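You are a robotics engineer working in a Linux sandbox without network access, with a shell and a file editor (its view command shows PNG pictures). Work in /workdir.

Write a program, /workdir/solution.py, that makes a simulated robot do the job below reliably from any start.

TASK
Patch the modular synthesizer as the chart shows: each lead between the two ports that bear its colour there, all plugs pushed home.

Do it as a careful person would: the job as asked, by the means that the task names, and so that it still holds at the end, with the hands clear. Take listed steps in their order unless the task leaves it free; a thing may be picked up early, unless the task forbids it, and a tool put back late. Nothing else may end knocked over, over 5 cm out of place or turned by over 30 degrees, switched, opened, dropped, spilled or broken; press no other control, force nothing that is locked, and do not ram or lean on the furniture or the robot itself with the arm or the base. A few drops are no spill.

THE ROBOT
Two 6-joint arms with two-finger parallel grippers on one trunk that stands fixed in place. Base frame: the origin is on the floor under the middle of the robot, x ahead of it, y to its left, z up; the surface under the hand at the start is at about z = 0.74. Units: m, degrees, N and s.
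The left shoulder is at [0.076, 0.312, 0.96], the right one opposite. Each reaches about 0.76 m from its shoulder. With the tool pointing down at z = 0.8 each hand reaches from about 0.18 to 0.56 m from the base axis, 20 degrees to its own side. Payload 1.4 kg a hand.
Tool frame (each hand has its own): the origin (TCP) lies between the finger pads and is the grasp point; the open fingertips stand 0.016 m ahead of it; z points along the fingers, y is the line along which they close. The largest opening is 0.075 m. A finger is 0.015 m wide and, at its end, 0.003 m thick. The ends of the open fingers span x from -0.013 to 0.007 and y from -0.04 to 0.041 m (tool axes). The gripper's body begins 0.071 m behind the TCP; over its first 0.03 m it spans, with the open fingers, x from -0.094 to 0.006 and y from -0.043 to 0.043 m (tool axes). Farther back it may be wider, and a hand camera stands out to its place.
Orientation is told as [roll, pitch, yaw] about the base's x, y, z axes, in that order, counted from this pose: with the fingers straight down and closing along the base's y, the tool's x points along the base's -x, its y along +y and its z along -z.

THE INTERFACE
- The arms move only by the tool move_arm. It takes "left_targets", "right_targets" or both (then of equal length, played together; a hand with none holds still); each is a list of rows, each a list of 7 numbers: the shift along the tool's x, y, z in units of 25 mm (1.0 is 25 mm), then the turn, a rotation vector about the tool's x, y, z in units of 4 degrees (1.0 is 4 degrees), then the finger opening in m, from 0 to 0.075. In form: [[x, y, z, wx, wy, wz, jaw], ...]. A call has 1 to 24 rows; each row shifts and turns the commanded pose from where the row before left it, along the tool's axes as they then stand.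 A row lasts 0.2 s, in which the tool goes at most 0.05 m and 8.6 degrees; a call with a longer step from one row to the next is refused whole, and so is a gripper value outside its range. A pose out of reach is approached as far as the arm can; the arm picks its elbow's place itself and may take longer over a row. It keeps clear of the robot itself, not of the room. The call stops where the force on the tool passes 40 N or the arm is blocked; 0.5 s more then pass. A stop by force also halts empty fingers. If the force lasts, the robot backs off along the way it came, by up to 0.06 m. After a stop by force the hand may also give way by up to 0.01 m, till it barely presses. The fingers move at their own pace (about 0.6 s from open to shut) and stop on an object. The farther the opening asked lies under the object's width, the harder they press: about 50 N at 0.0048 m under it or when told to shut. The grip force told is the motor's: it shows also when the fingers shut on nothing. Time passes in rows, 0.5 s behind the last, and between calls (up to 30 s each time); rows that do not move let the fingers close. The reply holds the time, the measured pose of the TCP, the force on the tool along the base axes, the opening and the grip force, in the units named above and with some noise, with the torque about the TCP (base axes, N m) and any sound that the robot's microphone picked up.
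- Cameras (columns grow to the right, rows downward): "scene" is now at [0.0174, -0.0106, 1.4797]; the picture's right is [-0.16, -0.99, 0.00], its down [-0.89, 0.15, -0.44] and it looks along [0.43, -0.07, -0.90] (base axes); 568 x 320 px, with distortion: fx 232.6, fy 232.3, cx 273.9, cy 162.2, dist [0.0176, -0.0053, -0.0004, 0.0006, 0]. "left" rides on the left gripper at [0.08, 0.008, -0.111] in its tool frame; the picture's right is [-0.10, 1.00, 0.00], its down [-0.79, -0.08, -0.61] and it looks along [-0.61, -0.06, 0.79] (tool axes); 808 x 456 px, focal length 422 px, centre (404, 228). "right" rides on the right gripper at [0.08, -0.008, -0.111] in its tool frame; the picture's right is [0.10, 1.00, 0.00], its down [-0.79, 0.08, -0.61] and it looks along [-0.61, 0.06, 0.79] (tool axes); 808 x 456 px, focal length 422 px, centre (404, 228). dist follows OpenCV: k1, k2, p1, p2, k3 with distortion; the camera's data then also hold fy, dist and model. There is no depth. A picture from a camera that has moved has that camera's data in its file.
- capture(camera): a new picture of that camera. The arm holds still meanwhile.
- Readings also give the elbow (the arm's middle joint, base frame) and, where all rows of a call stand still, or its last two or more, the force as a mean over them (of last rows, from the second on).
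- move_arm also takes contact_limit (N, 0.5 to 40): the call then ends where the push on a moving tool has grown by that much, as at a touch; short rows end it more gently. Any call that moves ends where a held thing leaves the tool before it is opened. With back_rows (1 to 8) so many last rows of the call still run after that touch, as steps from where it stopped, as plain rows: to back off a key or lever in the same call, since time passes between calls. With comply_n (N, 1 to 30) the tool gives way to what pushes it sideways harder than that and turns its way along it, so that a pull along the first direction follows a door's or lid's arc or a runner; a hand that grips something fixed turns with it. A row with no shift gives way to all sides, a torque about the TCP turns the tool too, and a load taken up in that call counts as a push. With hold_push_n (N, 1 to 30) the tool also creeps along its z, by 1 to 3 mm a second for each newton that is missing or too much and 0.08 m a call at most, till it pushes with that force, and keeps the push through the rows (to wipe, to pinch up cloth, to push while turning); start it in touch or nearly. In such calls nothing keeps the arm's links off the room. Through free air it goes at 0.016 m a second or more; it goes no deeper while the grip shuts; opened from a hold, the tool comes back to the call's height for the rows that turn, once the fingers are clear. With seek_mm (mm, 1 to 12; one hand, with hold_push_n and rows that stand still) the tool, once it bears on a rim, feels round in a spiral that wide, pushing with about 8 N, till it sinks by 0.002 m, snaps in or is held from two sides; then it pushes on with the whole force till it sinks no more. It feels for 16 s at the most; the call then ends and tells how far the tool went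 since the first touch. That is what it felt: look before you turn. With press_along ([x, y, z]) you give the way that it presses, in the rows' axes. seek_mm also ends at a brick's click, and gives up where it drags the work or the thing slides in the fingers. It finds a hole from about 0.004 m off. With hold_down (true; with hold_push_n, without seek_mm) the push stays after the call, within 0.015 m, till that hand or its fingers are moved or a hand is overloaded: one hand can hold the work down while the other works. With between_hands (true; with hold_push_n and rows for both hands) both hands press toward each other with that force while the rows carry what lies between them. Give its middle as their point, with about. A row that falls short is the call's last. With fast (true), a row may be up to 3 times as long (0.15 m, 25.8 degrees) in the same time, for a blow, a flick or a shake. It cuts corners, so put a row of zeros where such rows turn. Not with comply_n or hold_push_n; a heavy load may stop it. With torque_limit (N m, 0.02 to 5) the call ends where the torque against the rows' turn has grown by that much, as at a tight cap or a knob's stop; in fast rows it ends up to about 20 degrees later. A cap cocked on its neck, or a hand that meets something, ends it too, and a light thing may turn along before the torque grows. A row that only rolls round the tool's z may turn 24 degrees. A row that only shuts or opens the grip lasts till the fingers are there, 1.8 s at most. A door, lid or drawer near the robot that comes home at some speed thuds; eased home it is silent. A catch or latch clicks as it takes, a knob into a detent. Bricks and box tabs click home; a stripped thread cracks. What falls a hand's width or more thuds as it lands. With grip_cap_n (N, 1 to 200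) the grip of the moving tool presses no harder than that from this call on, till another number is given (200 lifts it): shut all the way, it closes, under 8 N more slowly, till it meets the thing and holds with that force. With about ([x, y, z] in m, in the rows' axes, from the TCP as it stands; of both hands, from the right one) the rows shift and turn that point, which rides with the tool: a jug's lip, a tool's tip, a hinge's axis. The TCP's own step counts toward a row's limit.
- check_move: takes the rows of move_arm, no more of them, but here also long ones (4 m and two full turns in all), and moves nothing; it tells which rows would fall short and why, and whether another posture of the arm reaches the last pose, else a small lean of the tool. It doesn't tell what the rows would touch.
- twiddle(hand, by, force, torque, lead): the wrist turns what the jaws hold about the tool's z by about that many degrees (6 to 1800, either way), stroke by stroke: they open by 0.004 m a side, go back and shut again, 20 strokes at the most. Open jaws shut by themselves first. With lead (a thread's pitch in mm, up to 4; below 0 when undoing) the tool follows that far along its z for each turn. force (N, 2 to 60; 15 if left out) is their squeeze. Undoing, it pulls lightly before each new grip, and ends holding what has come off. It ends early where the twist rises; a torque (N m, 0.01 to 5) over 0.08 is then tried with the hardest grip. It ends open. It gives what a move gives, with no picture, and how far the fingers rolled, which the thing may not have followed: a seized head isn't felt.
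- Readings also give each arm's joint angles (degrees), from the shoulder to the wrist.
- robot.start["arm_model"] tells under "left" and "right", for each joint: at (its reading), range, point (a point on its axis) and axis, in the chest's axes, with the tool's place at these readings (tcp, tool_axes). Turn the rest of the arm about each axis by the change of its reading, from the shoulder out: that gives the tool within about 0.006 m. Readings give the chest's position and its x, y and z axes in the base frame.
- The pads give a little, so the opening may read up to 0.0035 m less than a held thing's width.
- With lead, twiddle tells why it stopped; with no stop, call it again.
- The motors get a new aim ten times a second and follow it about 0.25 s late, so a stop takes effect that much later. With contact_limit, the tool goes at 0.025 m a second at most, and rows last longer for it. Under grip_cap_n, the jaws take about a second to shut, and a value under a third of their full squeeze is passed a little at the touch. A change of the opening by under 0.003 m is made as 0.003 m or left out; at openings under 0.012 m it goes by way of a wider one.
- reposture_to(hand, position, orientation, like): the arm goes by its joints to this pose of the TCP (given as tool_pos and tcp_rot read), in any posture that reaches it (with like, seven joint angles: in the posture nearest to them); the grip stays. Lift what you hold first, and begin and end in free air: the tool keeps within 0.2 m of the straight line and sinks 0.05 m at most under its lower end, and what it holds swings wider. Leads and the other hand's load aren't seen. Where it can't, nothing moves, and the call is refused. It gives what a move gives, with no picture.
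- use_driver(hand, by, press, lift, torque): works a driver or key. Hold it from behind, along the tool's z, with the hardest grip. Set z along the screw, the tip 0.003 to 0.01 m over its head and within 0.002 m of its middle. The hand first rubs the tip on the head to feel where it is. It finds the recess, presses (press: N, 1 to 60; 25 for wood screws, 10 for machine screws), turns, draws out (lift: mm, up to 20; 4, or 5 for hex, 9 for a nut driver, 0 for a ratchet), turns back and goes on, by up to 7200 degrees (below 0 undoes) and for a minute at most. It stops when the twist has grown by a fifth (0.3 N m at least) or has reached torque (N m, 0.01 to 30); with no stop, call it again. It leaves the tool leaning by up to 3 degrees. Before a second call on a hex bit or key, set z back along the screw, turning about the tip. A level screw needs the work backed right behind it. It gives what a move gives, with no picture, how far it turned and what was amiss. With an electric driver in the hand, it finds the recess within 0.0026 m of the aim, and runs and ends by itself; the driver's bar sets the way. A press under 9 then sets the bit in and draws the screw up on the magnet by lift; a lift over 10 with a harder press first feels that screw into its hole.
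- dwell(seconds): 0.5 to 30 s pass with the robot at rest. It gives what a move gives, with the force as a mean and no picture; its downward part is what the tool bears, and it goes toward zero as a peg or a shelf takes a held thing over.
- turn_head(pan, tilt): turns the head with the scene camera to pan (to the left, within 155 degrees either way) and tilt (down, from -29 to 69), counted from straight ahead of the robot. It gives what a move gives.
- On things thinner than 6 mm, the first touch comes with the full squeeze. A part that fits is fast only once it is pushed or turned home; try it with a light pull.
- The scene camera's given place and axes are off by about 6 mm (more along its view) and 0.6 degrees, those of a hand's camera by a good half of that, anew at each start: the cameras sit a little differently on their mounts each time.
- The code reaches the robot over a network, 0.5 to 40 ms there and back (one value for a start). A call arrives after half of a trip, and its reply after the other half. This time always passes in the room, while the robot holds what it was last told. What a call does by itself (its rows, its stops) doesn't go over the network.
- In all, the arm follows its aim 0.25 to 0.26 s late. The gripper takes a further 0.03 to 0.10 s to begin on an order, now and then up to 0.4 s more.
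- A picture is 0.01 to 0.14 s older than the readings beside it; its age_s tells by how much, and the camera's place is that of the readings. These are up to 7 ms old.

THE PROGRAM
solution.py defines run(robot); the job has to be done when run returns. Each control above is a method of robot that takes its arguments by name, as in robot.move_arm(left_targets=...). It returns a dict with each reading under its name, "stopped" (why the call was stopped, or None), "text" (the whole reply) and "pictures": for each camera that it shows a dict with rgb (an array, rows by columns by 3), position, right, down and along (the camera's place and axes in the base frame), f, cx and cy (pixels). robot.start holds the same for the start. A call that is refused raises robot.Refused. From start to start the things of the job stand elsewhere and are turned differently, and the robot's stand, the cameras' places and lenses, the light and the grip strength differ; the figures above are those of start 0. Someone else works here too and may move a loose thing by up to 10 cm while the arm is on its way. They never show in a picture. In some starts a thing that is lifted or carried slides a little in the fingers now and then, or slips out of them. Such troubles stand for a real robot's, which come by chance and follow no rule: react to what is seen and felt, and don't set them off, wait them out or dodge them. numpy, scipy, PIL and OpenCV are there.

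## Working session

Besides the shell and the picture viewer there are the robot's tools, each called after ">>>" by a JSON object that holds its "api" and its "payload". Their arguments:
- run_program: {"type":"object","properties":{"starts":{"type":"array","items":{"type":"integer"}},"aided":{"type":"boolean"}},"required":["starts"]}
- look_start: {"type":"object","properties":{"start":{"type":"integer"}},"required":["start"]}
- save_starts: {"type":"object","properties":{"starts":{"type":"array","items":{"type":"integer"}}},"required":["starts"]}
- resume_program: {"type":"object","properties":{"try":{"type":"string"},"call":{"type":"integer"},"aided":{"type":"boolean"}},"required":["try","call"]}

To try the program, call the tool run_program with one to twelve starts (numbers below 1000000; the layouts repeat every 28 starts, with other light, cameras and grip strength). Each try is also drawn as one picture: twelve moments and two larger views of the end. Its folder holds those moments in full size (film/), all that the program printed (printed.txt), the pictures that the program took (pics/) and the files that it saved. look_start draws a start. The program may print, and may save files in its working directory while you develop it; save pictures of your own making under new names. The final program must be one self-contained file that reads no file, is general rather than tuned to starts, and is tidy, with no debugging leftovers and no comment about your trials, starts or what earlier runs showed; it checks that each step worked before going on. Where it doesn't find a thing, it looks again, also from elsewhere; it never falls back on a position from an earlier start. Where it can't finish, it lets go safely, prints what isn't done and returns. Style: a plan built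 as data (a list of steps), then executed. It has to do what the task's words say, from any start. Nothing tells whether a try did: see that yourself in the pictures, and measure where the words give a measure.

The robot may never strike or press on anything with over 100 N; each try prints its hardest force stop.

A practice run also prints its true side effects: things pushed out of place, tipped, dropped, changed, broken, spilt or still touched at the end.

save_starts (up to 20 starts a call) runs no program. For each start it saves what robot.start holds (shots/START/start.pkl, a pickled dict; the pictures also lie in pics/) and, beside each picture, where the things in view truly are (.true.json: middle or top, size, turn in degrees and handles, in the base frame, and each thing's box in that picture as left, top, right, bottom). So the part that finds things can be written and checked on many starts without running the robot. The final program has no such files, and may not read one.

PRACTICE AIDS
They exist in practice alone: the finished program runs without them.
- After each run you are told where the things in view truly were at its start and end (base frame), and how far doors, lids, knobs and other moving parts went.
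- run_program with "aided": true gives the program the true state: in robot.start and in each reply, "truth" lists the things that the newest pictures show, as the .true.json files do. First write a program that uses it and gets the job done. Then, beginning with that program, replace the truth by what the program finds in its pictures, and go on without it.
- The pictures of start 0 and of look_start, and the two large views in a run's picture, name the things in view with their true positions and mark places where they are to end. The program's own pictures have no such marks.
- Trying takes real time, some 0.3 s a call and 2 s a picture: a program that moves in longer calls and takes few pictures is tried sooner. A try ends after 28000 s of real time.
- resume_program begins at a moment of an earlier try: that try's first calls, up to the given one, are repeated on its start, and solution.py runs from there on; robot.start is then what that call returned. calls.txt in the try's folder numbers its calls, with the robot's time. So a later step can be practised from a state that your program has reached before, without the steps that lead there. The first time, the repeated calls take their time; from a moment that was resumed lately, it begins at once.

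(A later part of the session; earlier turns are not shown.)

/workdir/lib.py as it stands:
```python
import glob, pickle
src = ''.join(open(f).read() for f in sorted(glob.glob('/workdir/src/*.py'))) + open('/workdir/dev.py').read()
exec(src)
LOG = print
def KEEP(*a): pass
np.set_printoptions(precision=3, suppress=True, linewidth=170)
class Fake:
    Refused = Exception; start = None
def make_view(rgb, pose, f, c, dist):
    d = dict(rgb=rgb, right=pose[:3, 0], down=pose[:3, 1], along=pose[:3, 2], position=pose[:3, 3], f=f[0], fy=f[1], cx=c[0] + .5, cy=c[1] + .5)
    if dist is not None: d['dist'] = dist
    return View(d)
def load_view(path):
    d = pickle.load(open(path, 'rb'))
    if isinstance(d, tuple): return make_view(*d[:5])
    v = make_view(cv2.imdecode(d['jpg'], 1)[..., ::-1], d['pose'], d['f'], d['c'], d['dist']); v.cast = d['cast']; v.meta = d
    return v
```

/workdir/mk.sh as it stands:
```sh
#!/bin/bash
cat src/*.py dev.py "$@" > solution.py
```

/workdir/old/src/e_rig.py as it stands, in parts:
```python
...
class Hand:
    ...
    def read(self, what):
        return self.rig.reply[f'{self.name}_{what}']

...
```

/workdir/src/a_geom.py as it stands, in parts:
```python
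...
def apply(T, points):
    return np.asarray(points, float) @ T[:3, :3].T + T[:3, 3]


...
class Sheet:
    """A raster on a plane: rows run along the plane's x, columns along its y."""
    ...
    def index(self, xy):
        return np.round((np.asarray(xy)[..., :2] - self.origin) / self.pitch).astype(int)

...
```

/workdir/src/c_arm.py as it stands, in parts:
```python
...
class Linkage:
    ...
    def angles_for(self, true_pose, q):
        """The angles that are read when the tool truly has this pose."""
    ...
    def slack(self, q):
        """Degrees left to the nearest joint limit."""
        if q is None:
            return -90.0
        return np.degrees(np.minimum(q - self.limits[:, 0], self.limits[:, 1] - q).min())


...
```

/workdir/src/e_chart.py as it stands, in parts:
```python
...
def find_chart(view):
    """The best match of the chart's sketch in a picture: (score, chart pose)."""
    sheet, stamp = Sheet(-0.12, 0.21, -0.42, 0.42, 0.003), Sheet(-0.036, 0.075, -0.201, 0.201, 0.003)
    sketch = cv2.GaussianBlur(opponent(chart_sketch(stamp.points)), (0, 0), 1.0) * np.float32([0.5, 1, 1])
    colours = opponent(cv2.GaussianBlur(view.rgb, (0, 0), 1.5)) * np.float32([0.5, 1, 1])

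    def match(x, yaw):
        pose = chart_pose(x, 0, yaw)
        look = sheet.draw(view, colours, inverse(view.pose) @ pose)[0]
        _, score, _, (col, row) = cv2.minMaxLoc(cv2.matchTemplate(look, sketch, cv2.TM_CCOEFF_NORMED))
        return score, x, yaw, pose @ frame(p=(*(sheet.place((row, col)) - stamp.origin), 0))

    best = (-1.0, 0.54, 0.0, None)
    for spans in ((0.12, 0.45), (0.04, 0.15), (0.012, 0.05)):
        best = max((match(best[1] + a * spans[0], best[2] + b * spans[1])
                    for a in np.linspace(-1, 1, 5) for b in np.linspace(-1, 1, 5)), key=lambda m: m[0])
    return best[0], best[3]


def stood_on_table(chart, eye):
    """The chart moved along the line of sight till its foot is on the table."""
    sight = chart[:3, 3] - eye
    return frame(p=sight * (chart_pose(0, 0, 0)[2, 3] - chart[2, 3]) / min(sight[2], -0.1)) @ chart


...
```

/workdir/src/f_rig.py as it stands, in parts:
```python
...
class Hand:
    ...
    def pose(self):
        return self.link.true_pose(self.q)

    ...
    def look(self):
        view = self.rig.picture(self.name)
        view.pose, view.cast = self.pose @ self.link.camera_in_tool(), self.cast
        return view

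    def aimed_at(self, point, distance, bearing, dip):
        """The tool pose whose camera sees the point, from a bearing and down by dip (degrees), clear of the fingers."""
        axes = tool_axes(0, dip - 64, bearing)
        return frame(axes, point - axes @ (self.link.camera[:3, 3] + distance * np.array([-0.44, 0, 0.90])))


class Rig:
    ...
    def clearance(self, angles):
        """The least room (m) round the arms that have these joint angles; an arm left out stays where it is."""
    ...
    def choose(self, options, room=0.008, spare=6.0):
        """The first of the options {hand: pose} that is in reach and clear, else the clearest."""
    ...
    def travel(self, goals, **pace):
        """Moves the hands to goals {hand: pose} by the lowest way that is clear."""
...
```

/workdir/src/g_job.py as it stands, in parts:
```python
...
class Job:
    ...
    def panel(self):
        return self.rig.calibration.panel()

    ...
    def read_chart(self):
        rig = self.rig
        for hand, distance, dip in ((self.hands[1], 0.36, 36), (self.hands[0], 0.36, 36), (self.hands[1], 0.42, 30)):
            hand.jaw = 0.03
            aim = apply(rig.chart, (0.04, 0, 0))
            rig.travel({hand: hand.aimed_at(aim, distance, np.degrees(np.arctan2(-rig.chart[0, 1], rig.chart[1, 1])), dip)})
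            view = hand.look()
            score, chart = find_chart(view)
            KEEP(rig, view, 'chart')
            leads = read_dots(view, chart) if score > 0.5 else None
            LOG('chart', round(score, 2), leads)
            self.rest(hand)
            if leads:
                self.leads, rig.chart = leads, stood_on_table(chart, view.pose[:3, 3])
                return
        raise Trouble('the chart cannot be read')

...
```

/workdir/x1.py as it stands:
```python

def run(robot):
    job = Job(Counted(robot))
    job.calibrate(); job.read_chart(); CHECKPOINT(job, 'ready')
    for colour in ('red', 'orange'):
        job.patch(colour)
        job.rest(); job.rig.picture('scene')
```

>>> {"api": "run_program", "payload": {"starts": [0]}}

```text
start 0: the program crashed; ended at 36 s after 24 calls; force stops 0; side effects: none; picture: runs/025_start0/film.png
truly, at the start (base frame, m): red patch lead middle [0.325, 0.353, 0.751]; red plug middle [0.306, 0.256, 0.754], turned 31.0 degrees; red plug middle [0.344, 0.256, 0.754], turned 89.0 degrees; orange patch lead middle [0.398, 0.353, 0.751]; orange plug middle [0.378, 0.256, 0.754], turned 38.0 degrees; orange plug middle [0.416, 0.256, 0.754], turned 161.0 degrees; yellow patch lead middle [0.36, -0.352, 0.751]; yellow plug middle [0.34, -0.256, 0.754], turned 92.0 degrees; yellow plug middle [0.378, -0.256, 0.754], turned 144.0 degrees; green patch lead middle [0.43, -0.352, 0.751]; green plug middle [0.41, -0.255, 0.754], turned 165.0 degrees; green plug middle [0.448, -0.255, 0.754], turned 21.0 degrees; blue patch lead middle [0.254, 0.353, 0.751]; blue plug middle [0.234, 0.256, 0.754], turned 37.0 degrees; blue plug middle [0.272, 0.256, 0.754], turned 50.0 degrees; purple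 patch lead middle [0.22, -0.353, 0.751]
truly, at the end (base frame, m): red patch lead middle [0.325, 0.353, 0.751]; red plug middle [0.306, 0.256, 0.754], turned 31.0 degrees; red plug middle [0.344, 0.256, 0.754], turned 89.0 degrees; orange patch lead middle [0.398, 0.353, 0.751]; orange plug middle [0.378, 0.256, 0.754], turned 38.0 degrees; orange plug middle [0.416, 0.256, 0.754], turned 161.0 degrees; yellow patch lead middle [0.36, -0.352, 0.751]; yellow plug middle [0.34, -0.256, 0.754], turned 92.0 degrees; yellow plug middle [0.378, -0.256, 0.754], turned 144.0 degrees; green patch lead middle [0.43, -0.352, 0.751]; green plug middle [0.41, -0.255, 0.754], turned 165.0 degrees; green plug middle [0.448, -0.255, 0.754], turned 21.0 degrees; blue patch lead middle [0.254, 0.353, 0.751]; blue plug middle [0.234, 0.256, 0.754], turned 37.0 degrees; blue plug middle [0.272, 0.256, 0.754], turned 50.0 degrees; purple patch lead middle [0.22, -0.353, 0.751]
Traceback (most recent call last):
  File "solution.py", line 1349, in run
    job.calibrate(); job.read_chart(); CHECKPOINT(job, 'ready')
                     ~~~~~~~~~~~~~~^^
  File "solution.py", line 1075, in read_chart
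    rig.travel({hand: hand.aimed_at(aim, distance, np.degrees(np.arctan2(-rig.chart[0, 1], rig.chart[1, 1])), dip)})
    ~~~~~~~~~~^^^^^^^^^^^^^^^^^^^^^^^^^^^^^^^^^^^^^^^^^^^^^^^^^^^^^^^^^^^^^^^^^^^^^^^^^^^^^^^^^^^^^^^^^^^^^^^^^^^^^^
  File "solution.py", line 998, in travel
    raise Trouble('there is no clear way')
<run_path>.Trouble: there is no clear way
```

```bash
cd /workdir && grep -v "dot (" runs/025_start0/log.txt | cut -c1-210 | tail -n +58
```

```text
(no output)
```

```bash
cd /workdir && tail -12 runs/025_start0/log.txt | cut -c1-200; cat >> lib.py <<'EOF'
def old_job(s):
    st = pickle.load(open(f'/workdir/runs/024_start{s}/ck_survey.pkl', 'rb')); r = Fake(); r.start = st['start']; job = Job(r); rig = job.rig; rig.reply = st['reply']
    for h in rig.hands: h.link.__dict__.update(st['hands'][h.name][2]); h.commanded = h.told
    rig.calibration.__dict__.update(st['cal']); rig.panel.__dict__.update(st['panel'])
    v = load_view(f'/workdir/runs/024_start{s}/scene.pkl'); rig.chart = stood_on_table(find_chart(v)[1], v.pose[:3, 3])
    return job
EOF
cat > t1.py <<'EOF'
from lib import *
for s in (0,8,15):
    job=old_job(s); rig=job.rig; R=job.hands[1]; print(rig.chart[:3,3])
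    for d,b,dip in ((0.36,0,36),(0.36,0,28),(0.36,0,20),(0.32,10,28),(0.4,15,25)):
        T=R.aimed_at(apply(rig.chart,(0.04,0,0)),d,b,dip); q=R.link.angles_for(T,R.q); print(d,b,dip,T[:3,3],round(R.link.slack(q)),q is not None and round(rig.clearance({R:q}),3))
EOF
python3 t1.py
```

```text
   arrived [[1.0, 0.6]]
#21 capture left
   panel left 41 [1.2 0.1]
#22 move_arm t=32.6  L 5 [0.3391, 0.0239, 0.8778] F[-3.2, 2.9, -0.1] w0.075/0.1  
   arrived [[1.4, 0.6]]
#23 capture left
   panel left 30 [0.7 0.6]
cast [0.03970037 0.09342702]
   travel 0.068 [1]
#24 move_arm t=36.1  L 13 [0.2845, 0.4052, 0.9987] F[2.0, 0.2, 1.4] w0.075/0.1  
   arrived [[1.2, 0.3]]
   travel -inf None
[ 0.618 -0.01   0.866]
0.36 0 36 [0.469 0.001 1.052] -90 False
0.36 0 28 [0.45  0.001 1.027] 23 0.141
0.36 0 20 [0.434 0.001 1.   ] 44 0.129
0.32 10 28 [ 0.486 -0.025  1.009] 34 0.16
0.4 15 25 [ 0.413 -0.059  1.034] 42 0.156
[ 0.727 -0.054  0.866]
0.36 0 36 [ 0.579 -0.044  1.053] -90 False
0.36 0 28 [ 0.559 -0.044  1.028] -90 False
0.36 0 20 [ 0.543 -0.044  1.   ] 43 0.17
0.32 10 28 [ 0.596 -0.071  1.009] -90 False
0.4 15 25 [ 0.522 -0.104  1.035] 39 0.188
[0.554 0.046 0.866]
0.36 0 36 [0.406 0.054 1.053] -90 False
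0.36 0 28 [0.386 0.054 1.028] 16 0.106
0.36 0 20 [0.371 0.054 1.   ] 35 0.091
0.32 10 28 [0.423 0.027 1.009] 32 0.13
0.4 15 25 [ 0.349 -0.006  1.035] 37 0.113
```

```bash
cd /workdir && python3 - <<'EOF'
s=open('src/e_chart.py').read()
s=s.replace("Sheet(-0.12, 0.21, -0.42, 0.42, 0.003), Sheet(-0.036, 0.075, -0.201, 0.201, 0.003)","Sheet(-0.11, 0.22, -0.42, 0.42, 0.003), Sheet(-0.039, 0.141, -0.201, 0.201, 0.003)")
open('src/e_chart.py','w').write(s)
s=open('src/g_job.py').read()
old=s[s.index("        for hand, distance, dip in ((self.hands[1], 0.36, 36)"):s.index("            view = hand.look()\n            score, chart")]
new="""        for hand, distance in ((self.hands[1], 0.40), (self.hands[0], 0.40), (self.hands[1], 0.46), (self.hands[0], 0.35)):
            hand.jaw = 0.0
            aim = apply(rig.chart, (0.07, 0, 0))
            rig.travel(rig.choose({hand: hand.aimed_at(aim, distance, -12 * hand.side, dip)} for dip in (24, 18, 12)))
"""
s=s.replace(old,new)
open('src/g_job.py','w').write(s)
EOF
cat > t1.py <<'EOF'
from lib import *
def LOG(*a): pass
for s in (0,2,5,8,11,15,17,25):
    out=[]
    for n in ('scene','chart0','chart1'):
        v=load_view(f'runs/024_start{s}/{n}.pkl'); sc,C=find_chart(v); out+=[round(sc,2),C[2,3].round(3),stood_on_table(C,v.pose[:3,3])[:2,3]]
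    print(s,*out)
EOF
python3 t1.py; ./mk.sh x1.py
```

```text
0 0.9 0.873 [ 0.617 -0.009] 0.62 0.862 [0.598 0.   ] 0.65 0.865 [ 0.597 -0.   ]
2 0.91 0.87 [0.607 0.036] 0.62 0.865 [0.626 0.027] 0.55 0.865 [0.626 0.023]
5 0.91 0.888 [ 0.637 -0.076] 0.69 0.865 [ 0.615 -0.093] 0.74 0.865 [ 0.616 -0.094]
8 0.89 0.867 [ 0.648 -0.053] 0.65 0.862 [ 0.651 -0.057] 0.68 0.865 [ 0.652 -0.057]
11 0.9 0.883 [0.636 0.051] 0.65 0.862 [0.625 0.051] 0.52 0.86 [0.627 0.048]
15 0.89 0.862 [0.554 0.046] 0.67 0.862 [0.567 0.039] 0.71 0.865 [0.572 0.038]
17 0.89 0.888 [ 0.62  -0.021] 0.63 0.865 [ 0.603 -0.015] 0.64 0.865 [ 0.604 -0.015]
25 0.9 0.875 [0.627 0.01 ] 0.62 0.86 [0.605 0.015] 0.69 0.86 [0.607 0.013]
```

>>> {"api": "run_program", "payload": {"starts": [0]}}

```text
start 0: the program crashed; ended at 65 s after 36 calls; force stops 0; side effects: none; picture: runs/026_start0/film.png
truly, at the start (base frame, m): red patch lead middle [0.325, 0.353, 0.751]; red plug middle [0.306, 0.256, 0.754], turned 31.0 degrees; red plug middle [0.344, 0.256, 0.754], turned 89.0 degrees; orange patch lead middle [0.398, 0.353, 0.751]; orange plug middle [0.378, 0.256, 0.754], turned 38.0 degrees; orange plug middle [0.416, 0.256, 0.754], turned 161.0 degrees; yellow patch lead middle [0.36, -0.352, 0.751]; yellow plug middle [0.34, -0.256, 0.754], turned 92.0 degrees; yellow plug middle [0.378, -0.256, 0.754], turned 144.0 degrees; green patch lead middle [0.43, -0.352, 0.751]; green plug middle [0.41, -0.255, 0.754], turned 165.0 degrees; green plug middle [0.448, -0.255, 0.754], turned 21.0 degrees; blue patch lead middle [0.254, 0.353, 0.751]; blue plug middle [0.234, 0.256, 0.754], turned 37.0 degrees; blue plug middle [0.272, 0.256, 0.754], turned 50.0 degrees; purple patch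 lead middle [0.22, -0.353, 0.751]
truly, at the end (base frame, m): red patch lead middle [0.325, 0.353, 0.751]; red plug middle [0.306, 0.256, 0.754], turned 31.0 degrees; red plug middle [0.344, 0.256, 0.754], turned 89.0 degrees; orange patch lead middle [0.398, 0.353, 0.751]; orange plug middle [0.378, 0.256, 0.754], turned 38.0 degrees; orange plug middle [0.416, 0.256, 0.754], turned 161.0 degrees; yellow patch lead middle [0.36, -0.352, 0.751]; yellow plug middle [0.34, -0.256, 0.754], turned 92.0 degrees; yellow plug middle [0.378, -0.256, 0.754], turned 144.0 degrees; green patch lead middle [0.43, -0.352, 0.751]; green plug middle [0.41, -0.255, 0.754], turned 165.0 degrees; green plug middle [0.448, -0.255, 0.754], turned 21.0 degrees; blue patch lead middle [0.254, 0.353, 0.751]; blue plug middle [0.234, 0.256, 0.754], turned 37.0 degrees; blue plug middle [0.272, 0.256, 0.754], turned 50.0 degrees; purple patch lead middle [0.22, -0.353, 0.751]
Traceback (most recent call last):
  File "solution.py", line 1349, in run
    job.calibrate(); job.read_chart(); CHECKPOINT(job, 'ready')
                     ~~~~~~~~~~~~~~^^
  File "solution.py", line 1085, in read_chart
    raise Trouble('the chart cannot be read')
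<run_path>.Trouble: the chart cannot be read
```

```bash
cd /workdir && grep -v "arrived\|capture\|travel" runs/026_start0/log.txt | cut -c1-210 | tail -n +26
```

```text
#25 move_arm t=39.2  R 12 [0.4282, -0.047, 1.0551] F[-2.4, -2.9, -2.6] w0.0/37.0  
   dot (0, 0) red [0.99 0.1 ] 0.83
   dot (0, 1) green [-0.53  0.46] 0.58
   dot (0, 2) yellow [0.13 1.14] 1.0
   dot (0, 3) orange [0.53 0.89] 0.98
   dot (0, 4) purple [ 0.27 -0.55] 0.63
   dot (0, 5) None [0.01 0.01] 0.32
   dot (0, 6) white [-0.02  0.03] 1.12
   dot (0, 7) blue [-0.36 -0.42] 0.67
   dot (0, 8) None [ 0.02 -0.01] 0.28
   dot (0, 9) None [0.01 0.01] 0.28
   dot (1, 0) orange [0.5  0.88] 1.0
   dot (1, 1) None [0.04 0.  ] 0.3
   dot (1, 2) red [0.96 0.11] 0.83
   dot (1, 3) None [0.02 0.  ] 0.29
   dot (1, 4) yellow [0.13 1.11] 1.11
   dot (1, 5) blue [-0.39 -0.42] 0.69
   dot (1, 6) None [-0.06 -0.05] 0.42
   dot (1, 7) None [0.01 0.01] 0.31
   dot (1, 8) purple [ 0.27 -0.54] 0.56
   dot (1, 9) white [-0.02  0.02] 1.02
chart 0.73 None
#27 move_arm t=43.3  R 13 [0.2767, -0.4024, 0.9975] F[3.2, -1.4, 0.9] w0.0/37.1  
#28 move_arm t=46.4  L 13 [0.4259, 0.027, 1.0663] F[-2.5, 2.1, -2.4] w0.0/35.3  
chart 0.73 None
#30 move_arm t=50.3  L 13 [0.2855, 0.4059, 0.9981] F[2.8, -0.1, 0.5] w0.0/34.7  
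#31 move_arm t=53.3  R 12 [0.3729, -0.0569, 1.0786] F[-0.3, -1.1, -1.4] w0.0/37.5  
   dot (0, 0) red [0.98 0.11] 0.85
   dot (0, 1) green [-0.53  0.47] 0.6
   dot (0, 2) yellow [0.1  1.12] 1.0
   dot (0, 3) orange [0.52 0.87] 1.0
   dot (0, 4) purple [ 0.26 -0.54] 0.63
   dot (0, 5) None [-0.01  0.  ] 0.31
   dot (0, 6) white [-0.05  0.03] 1.1
   dot (0, 7) blue [-0.37 -0.42] 0.67
   dot (0, 8) None [0.03 0.01] 0.28
   dot (0, 9) None [0.02 0.02] 0.28
   dot (1, 0) orange [0.46 0.85] 0.99
   dot (1, 1) None [0.03 0.01] 0.31
   dot (1, 2) red [0.93 0.15] 0.85
   dot (1, 3) None [0.01 0.01] 0.3
   dot (1, 4) yellow [0.1  1.11] 1.08
   dot (1, 5) blue [-0.39 -0.41] 0.68
   dot (1, 6) None [-0.08 -0.06] 0.43
   dot (1, 7) None [0. 0.] 0.31
   dot (1, 8) purple [ 0.24 -0.52] 0.57
   dot (1, 9) white [-0.05  0.02] 1.0
chart 0.74 None
#33 move_arm t=57.1  R 12 [0.2758, -0.4017, 0.9965] F[2.3, -1.6, 1.5] w0.0/37.4  
#34 move_arm t=60.5  L 14 [0.4708, 0.0157, 1.048] F[-4.0, 3.3, -3.1] w0.0/34.5  
chart 0.64 None
#36 move_arm t=64.7  L 14 [0.284, 0.4062, 0.9987] F[3.1, 0.0, 1.8] w0.0/34.8  
```

```bash
cd /workdir && ls && wc -l src/*.py dev.py lib.py x1.py && cat src/a_geom.py src/b_panel.py
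```

```text
cal0.pkl
cal1.pkl
cal2.pkl
common.py
crop.py
dev.py
last.py
lib.py
mk.sh
mont.py
old
panels.pkl
pics
runs
shots
solution.py
src
start0
t1.py
view
x1.py
  134 src/a_geom.py
  124 src/b_panel.py
  170 src/c_arm.py
  245 src/d_plug.py
   80 src/e_chart.py
  263 src/f_rig.py
  273 src/g_job.py
   56 dev.py
   23 lib.py
    7 x1.py
 1375 total
import numpy as np
import cv2
from scipy.interpolate import interp1d
from scipy.optimize import least_squares
from scipy.spatial.transform import Rotation

cv2.setNumThreads(1)

HANDS = ('left', 'right')
UP = np.array([0.0, 0.0, 1.0])


# ---------------------------------------------------------------- geometry

def unit(v):
    return np.asarray(v, float) / max(np.linalg.norm(v), 1e-12)


def turn(rotvec):
    return cv2.Rodrigues(np.asarray(rotvec, float))[0]


def rotvec(R):
    return Rotation.from_matrix(R).as_rotvec()


def frame(R=None, p=(0, 0, 0)):
    T = np.eye(4)
    T[:3, :3] = np.eye(3) if R is None else R
    T[:3, 3] = p
    return T


def inverse(T):
    return frame(T[:3, :3].T, -T[:3, :3].T @ T[:3, 3])


def apply(T, points):
    return np.asarray(points, float) @ T[:3, :3].T + T[:3, 3]


def nudge(x):
    """The small motion given by a shift and a rotation vector."""
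    return frame(turn(x[3:6]), x[:3])


def gap(A, B):
    """Distance (m) and angle (degrees) between two poses."""
    return (np.linalg.norm(A[:3, 3] - B[:3, 3]),
            np.degrees(np.linalg.norm(rotvec(A[:3, :3].T @ B[:3, :3]))))


def tool_axes(roll, pitch, yaw):
    angles = Rotation.from_euler('xyz', [roll, pitch, yaw], degrees=True)
    return angles.as_matrix() @ np.diag([-1.0, 1.0, -1.0])


def tool_pose(reply, hand):
    return frame(tool_axes(*reply[hand + '_tcp_rot']), reply[hand + '_tool_pos'])


class View:
    """A picture with its camera; pose is the best estimate of where the camera truly was."""

    def __init__(self, picture):
        self.rgb = np.ascontiguousarray(picture['rgb'])
        self.gray = cv2.cvtColor(self.rgb, cv2.COLOR_RGB2GRAY).astype(np.float32)
        axes = np.array([picture['right'], picture['down'], picture['along']]).T
        self.told = frame(Rotation.from_matrix(axes).as_matrix(), picture['position'])
        self.pose = self.told.copy()
        self.f = np.array([picture['f'], picture.get('fy', picture['f'])], float)
        self.c = np.array([picture['cx'], picture['cy']], float) - 0.5
        self.dist = np.array(picture['dist'], float) if 'dist' in picture else None
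        self.size = np.array(self.gray.shape[::-1])
        self.cast, self.white, self.maps = np.array([0.03, 0.08], np.float32), 200.0, {}

    def pixels(self, local):
        """Pixels of points given in the camera's frame."""
        xy = local[..., :2] / np.maximum(local[..., 2:], 1e-3)
        if self.dist is not None:
            k1, k2, p1, p2, k3 = self.dist
            xy = np.clip(xy, -2, 2)
            x, y = xy[..., 0], xy[..., 1]
            r2 = x * x + y * y
            k = 1 + r2 * (k1 + r2 * (k2 + r2 * k3))
            xy = np.stack([x * k + 2 * p1 * x * y + p2 * (r2 + 2 * x * x),
                           y * k + p1 * (r2 + 2 * y * y) + 2 * p2 * x * y], -1)
        return xy * self.f + self.c

    def project(self, points):
        return self.pixels(apply(inverse(self.pose), points))

    def inside(self, uv, margin=0):
        return np.all((uv >= margin) & (uv <= self.size - 1 - margin), -1)

    def rays(self, uv):
        xy = (np.asarray(uv, float) - self.c) / self.f
        return np.concatenate([xy, np.ones_like(xy[..., :1])], -1) @ self.pose[:3, :3].T

    def on_level(self, uv, z):
        rays = self.rays(uv)
        return self.pose[:3, 3] + rays * (z - self.pose[2, 3]) / rays[..., 2:]


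def sample(image, uv):
    """Bilinear values of an image at pixel places of any shape."""
    flat = np.asarray(uv, np.float32).reshape(-1, 2)
    n = len(flat)
    grid = np.zeros((-(-n // 1024) * 1024, 2), np.float32)
    grid[:n] = flat
    out = cv2.remap(image, grid.reshape(-1, 1024, 2), None, cv2.INTER_LINEAR, borderMode=cv2.BORDER_REPLICATE)
    return out.reshape((-1,) + image.shape[2:])[:n].reshape(np.shape(uv)[:-1] + image.shape[2:])


class Sheet:
    """A raster on a plane: rows run along the plane's x, columns along its y."""

    def __init__(self, x0, x1, y0, y1, pitch):
        self.origin, self.pitch = np.array([x0, y0]), pitch
        x, y = np.meshgrid(np.arange(x0, x1, pitch), np.arange(y0, y1, pitch), indexing='ij')
        self.points = np.stack([x, y, 0 * x], -1).astype(np.float32)

    def index(self, xy):
        return np.round((np.asarray(xy)[..., :2] - self.origin) / self.pitch).astype(int)

    def place(self, index):
        return self.origin + np.asarray(index) * self.pitch

    def draw(self, view, image, plane_in_camera):
        """The image as it falls on the plane, and where it does."""
        local = apply(plane_in_camera, self.points)
        uv = view.pixels(local).astype(np.float32)
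        seen = view.inside(uv) & (local[..., 2] > 0.02)
        return cv2.remap(image, uv, None, cv2.INTER_LINEAR, borderMode=cv2.BORDER_REPLICATE), seen


# ---------------------------------------------------------------- the synthesizer's panel
# Panel frame: the origin is in the middle of the front row of ports, x to the back, y to the left.

TABLE_Z = 0.74
PANEL_Z = TABLE_Z + 0.048
PORT_PITCH, ROW_PITCH = 0.0304, 0.036
PORTS = {(row, col): np.array([row * ROW_PITCH, (4.5 - col) * PORT_PITCH, 0.0])
         for row in range(2) for col in range(10)}
MODULE_TINTS = np.array([(215, 208, 190), (235, 208, 110), (190, 208, 208), (200, 215, 155), (235, 190, 160)])


def panel_sketch(points):
    """The rough look of the synthesizer from above, at points of the panel frame."""
    x, y = points[..., 0], points[..., 1]
    rgb = np.empty(x.shape + (3,), np.float32)
    rgb[:] = (70, 55, 45)
    face = (x > -0.024) & (x < 0.104) & (abs(y) < 5 * PORT_PITCH)
    rgb[face] = MODULE_TINTS[np.clip((2.5 - y / (2 * PORT_PITCH)).astype(int), 0, 4)][face]
    across = y % PORT_PITCH - PORT_PITCH / 2
    for row, radius in ((0, 0.0057), (ROW_PITCH, 0.0057), (0.075, 0.009)):
        rgb[face & (np.hypot(x - row, across) < radius)] = 55
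    return rgb


def opponent(rgb):
    """Log brightness and two colour differences, which a colour cast only shifts."""
    r, g, b = np.moveaxis(np.log(rgb.astype(np.float32) + 12), -1, 0)
    return np.stack([(r + g + b) / 3, 3 * (r - g), 1.5 * (g - b)], -1)


def find_panel_roughly(view):
    """The best match of the sketch in a picture: (score, panel pose)."""
    sheet = Sheet(0.10, 0.65, -0.42, 0.42, 0.003)
    rgb, _ = sheet.draw(view, view.rgb, inverse(view.pose) @ frame(p=(0, 0, PANEL_Z)))
    look = cv2.GaussianBlur(opponent(rgb), (0, 0), 1.0)
    stamp = Sheet(-0.029, 0.109, -0.162, 0.162, sheet.pitch)
    sketch = cv2.GaussianBlur(opponent(panel_sketch(stamp.points)), (0, 0), 1.0)
    best = (-1.0, None)
    for yaw in np.radians(np.arange(-45, 46, 3)):
        spin = frame(turn(UP * yaw), (0.37, 0, 0)) @ frame(p=(-0.37, 0, 0))
        cells = (apply(spin, sheet.points)[..., :2] - sheet.origin) / sheet.pitch
        turned = cv2.remap(look, cells[..., ::-1].astype(np.float32), None, cv2.INTER_LINEAR,
                           borderMode=cv2.BORDER_REPLICATE)
        _, score, _, (col, row) = cv2.minMaxLoc(cv2.matchTemplate(turned, sketch, cv2.TM_CCOEFF_NORMED))
        if score > best[0]:
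            best = (score, spin @ frame(p=(*(sheet.place((row, col)) - stamp.origin), PANEL_Z)))
    return best


def peak(scores):
    """The highest score of a map and its place to a fraction of a cell; no score on the map's rim."""
    _, top, _, (col, row) = cv2.minMaxLoc(scores)
    if not (0 < row < scores.shape[0] - 1 and 0 < col < scores.shape[1] - 1):
        return 0.0, np.zeros(2)
    lines = scores[row - 1:row + 2, col], scores[row, col - 1:col + 2]
    return top, np.array([row, col]) + [(a - c) / min(2 * (a - 2 * b + c), -1e-6) for a, b, c in lines]


def fit_plane_pose(view, guess, points, uv):
    """The plane's pose in the camera from its points and their pixels, and which of them agree."""
    def misses(x, keep=slice(None)):
        return view.pixels(apply(guess @ nudge(x), points[keep])) - uv[keep]

    def solve(keep):
        return least_squares(lambda x: np.r_[misses(x, keep).ravel(), x[:3] * 30, x[3:] * 6], np.zeros(6),
                             loss='soft_l1', f_scale=0.4, x_scale=[0.01] * 3 + [0.05] * 3).x

    keep = np.linalg.norm(misses(solve(slice(None))), axis=1) < 2.0
    if keep.sum() >= 4:
        x = solve(keep)
        return guess @ nudge(x), np.linalg.norm(misses(x), axis=1) < 1.2
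    return guess, keep


class Panel:
    """Follows the panel in the hand cameras' pictures, by its ports and by the print learnt from a clear view."""

    def __init__(self):
        self.sheet = Sheet(-0.055, 0.130, -0.185, 0.185, 0.0005)
        ring = np.min([np.hypot(*np.moveaxis(self.sheet.points[..., :2] - p[:2], -1, 0)) for p in PORTS.values()], 0)
        self.face = cv2.GaussianBlur(np.where(ring < 0.0057, 60, 200).astype(np.float32), (0, 0), 1.2)
        self.marks = [(p[:2], (0.008, 0.008)) for p in PORTS.values()]
        self.learnt = False

    def learn(self, view, in_camera):
        self.face = self.sheet.draw(view, view.gray, in_camera)[0]
        self.marks += [(p[:2] - (0.0125, 0), (0.005, 0.013)) for p in PORTS.values()]
        self.marks += [(np.array([0.095, p[1]]), (0.005, 0.012)) for p in PORTS.values() if p[0] == 0]
        self.marks += [(np.array([-0.022, k * 2 * PORT_PITCH + PORT_PITCH]), (0.005, 0.011)) for k in range(-2, 2)]
        self.learnt = True

    def match(self, view, in_camera, reach):
        """Marks found within reach of where they are expected: their places and their shifts on the plane."""
        gray, seen = self.sheet.draw(view, view.gray, in_camera)
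        margin = int(reach / self.sheet.pitch)
        places, shifts = [], []
        for centre, half in self.marks:
            (r0, c0), (r1, c1) = self.sheet.index(centre - half), self.sheet.index(centre + half) + 1
            if not seen[r0:r1, c0:c1].all():
                continue
            window = gray[r0 - margin:r1 + margin, c0 - margin:c1 + margin]
            score, at = peak(cv2.matchTemplate(window, self.face[r0:r1, c0:c1], cv2.TM_CCOEFF_NORMED))
            if score > (0.7 if self.learnt else 0.55):
                places.append([*centre, 0])
                shifts.append([*((at - margin) * self.sheet.pitch), 0])
        return np.array(places).reshape(-1, 3), np.array(shifts).reshape(-1, 3)

    def locate(self, view, guess, reaches=(0.014, 0.003)):
        """The panel's pose in the camera, the marks that bear it out and their pixels; or None."""
        for reach in reaches:
            places, shifts = self.match(view, guess, reach)
            if len(places) < 7:
                return None
            apart = np.linalg.norm(shifts[:, None] - shifts[None], axis=2)
            alike = apart < 0.002 + 0.08 * np.linalg.norm(places[:, None] - places[None], axis=2)
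            keep = alike.mean(1) > 0.6 * alike.mean(1).max()
            places, shifts = places[keep], shifts[keep]
            uv = view.pixels(apply(guess, places + shifts))
            guess, agree = fit_plane_pose(view, guess, places, uv)
            if agree.sum() < 7:
                return None
        return guess, places[agree], uv[agree]
```

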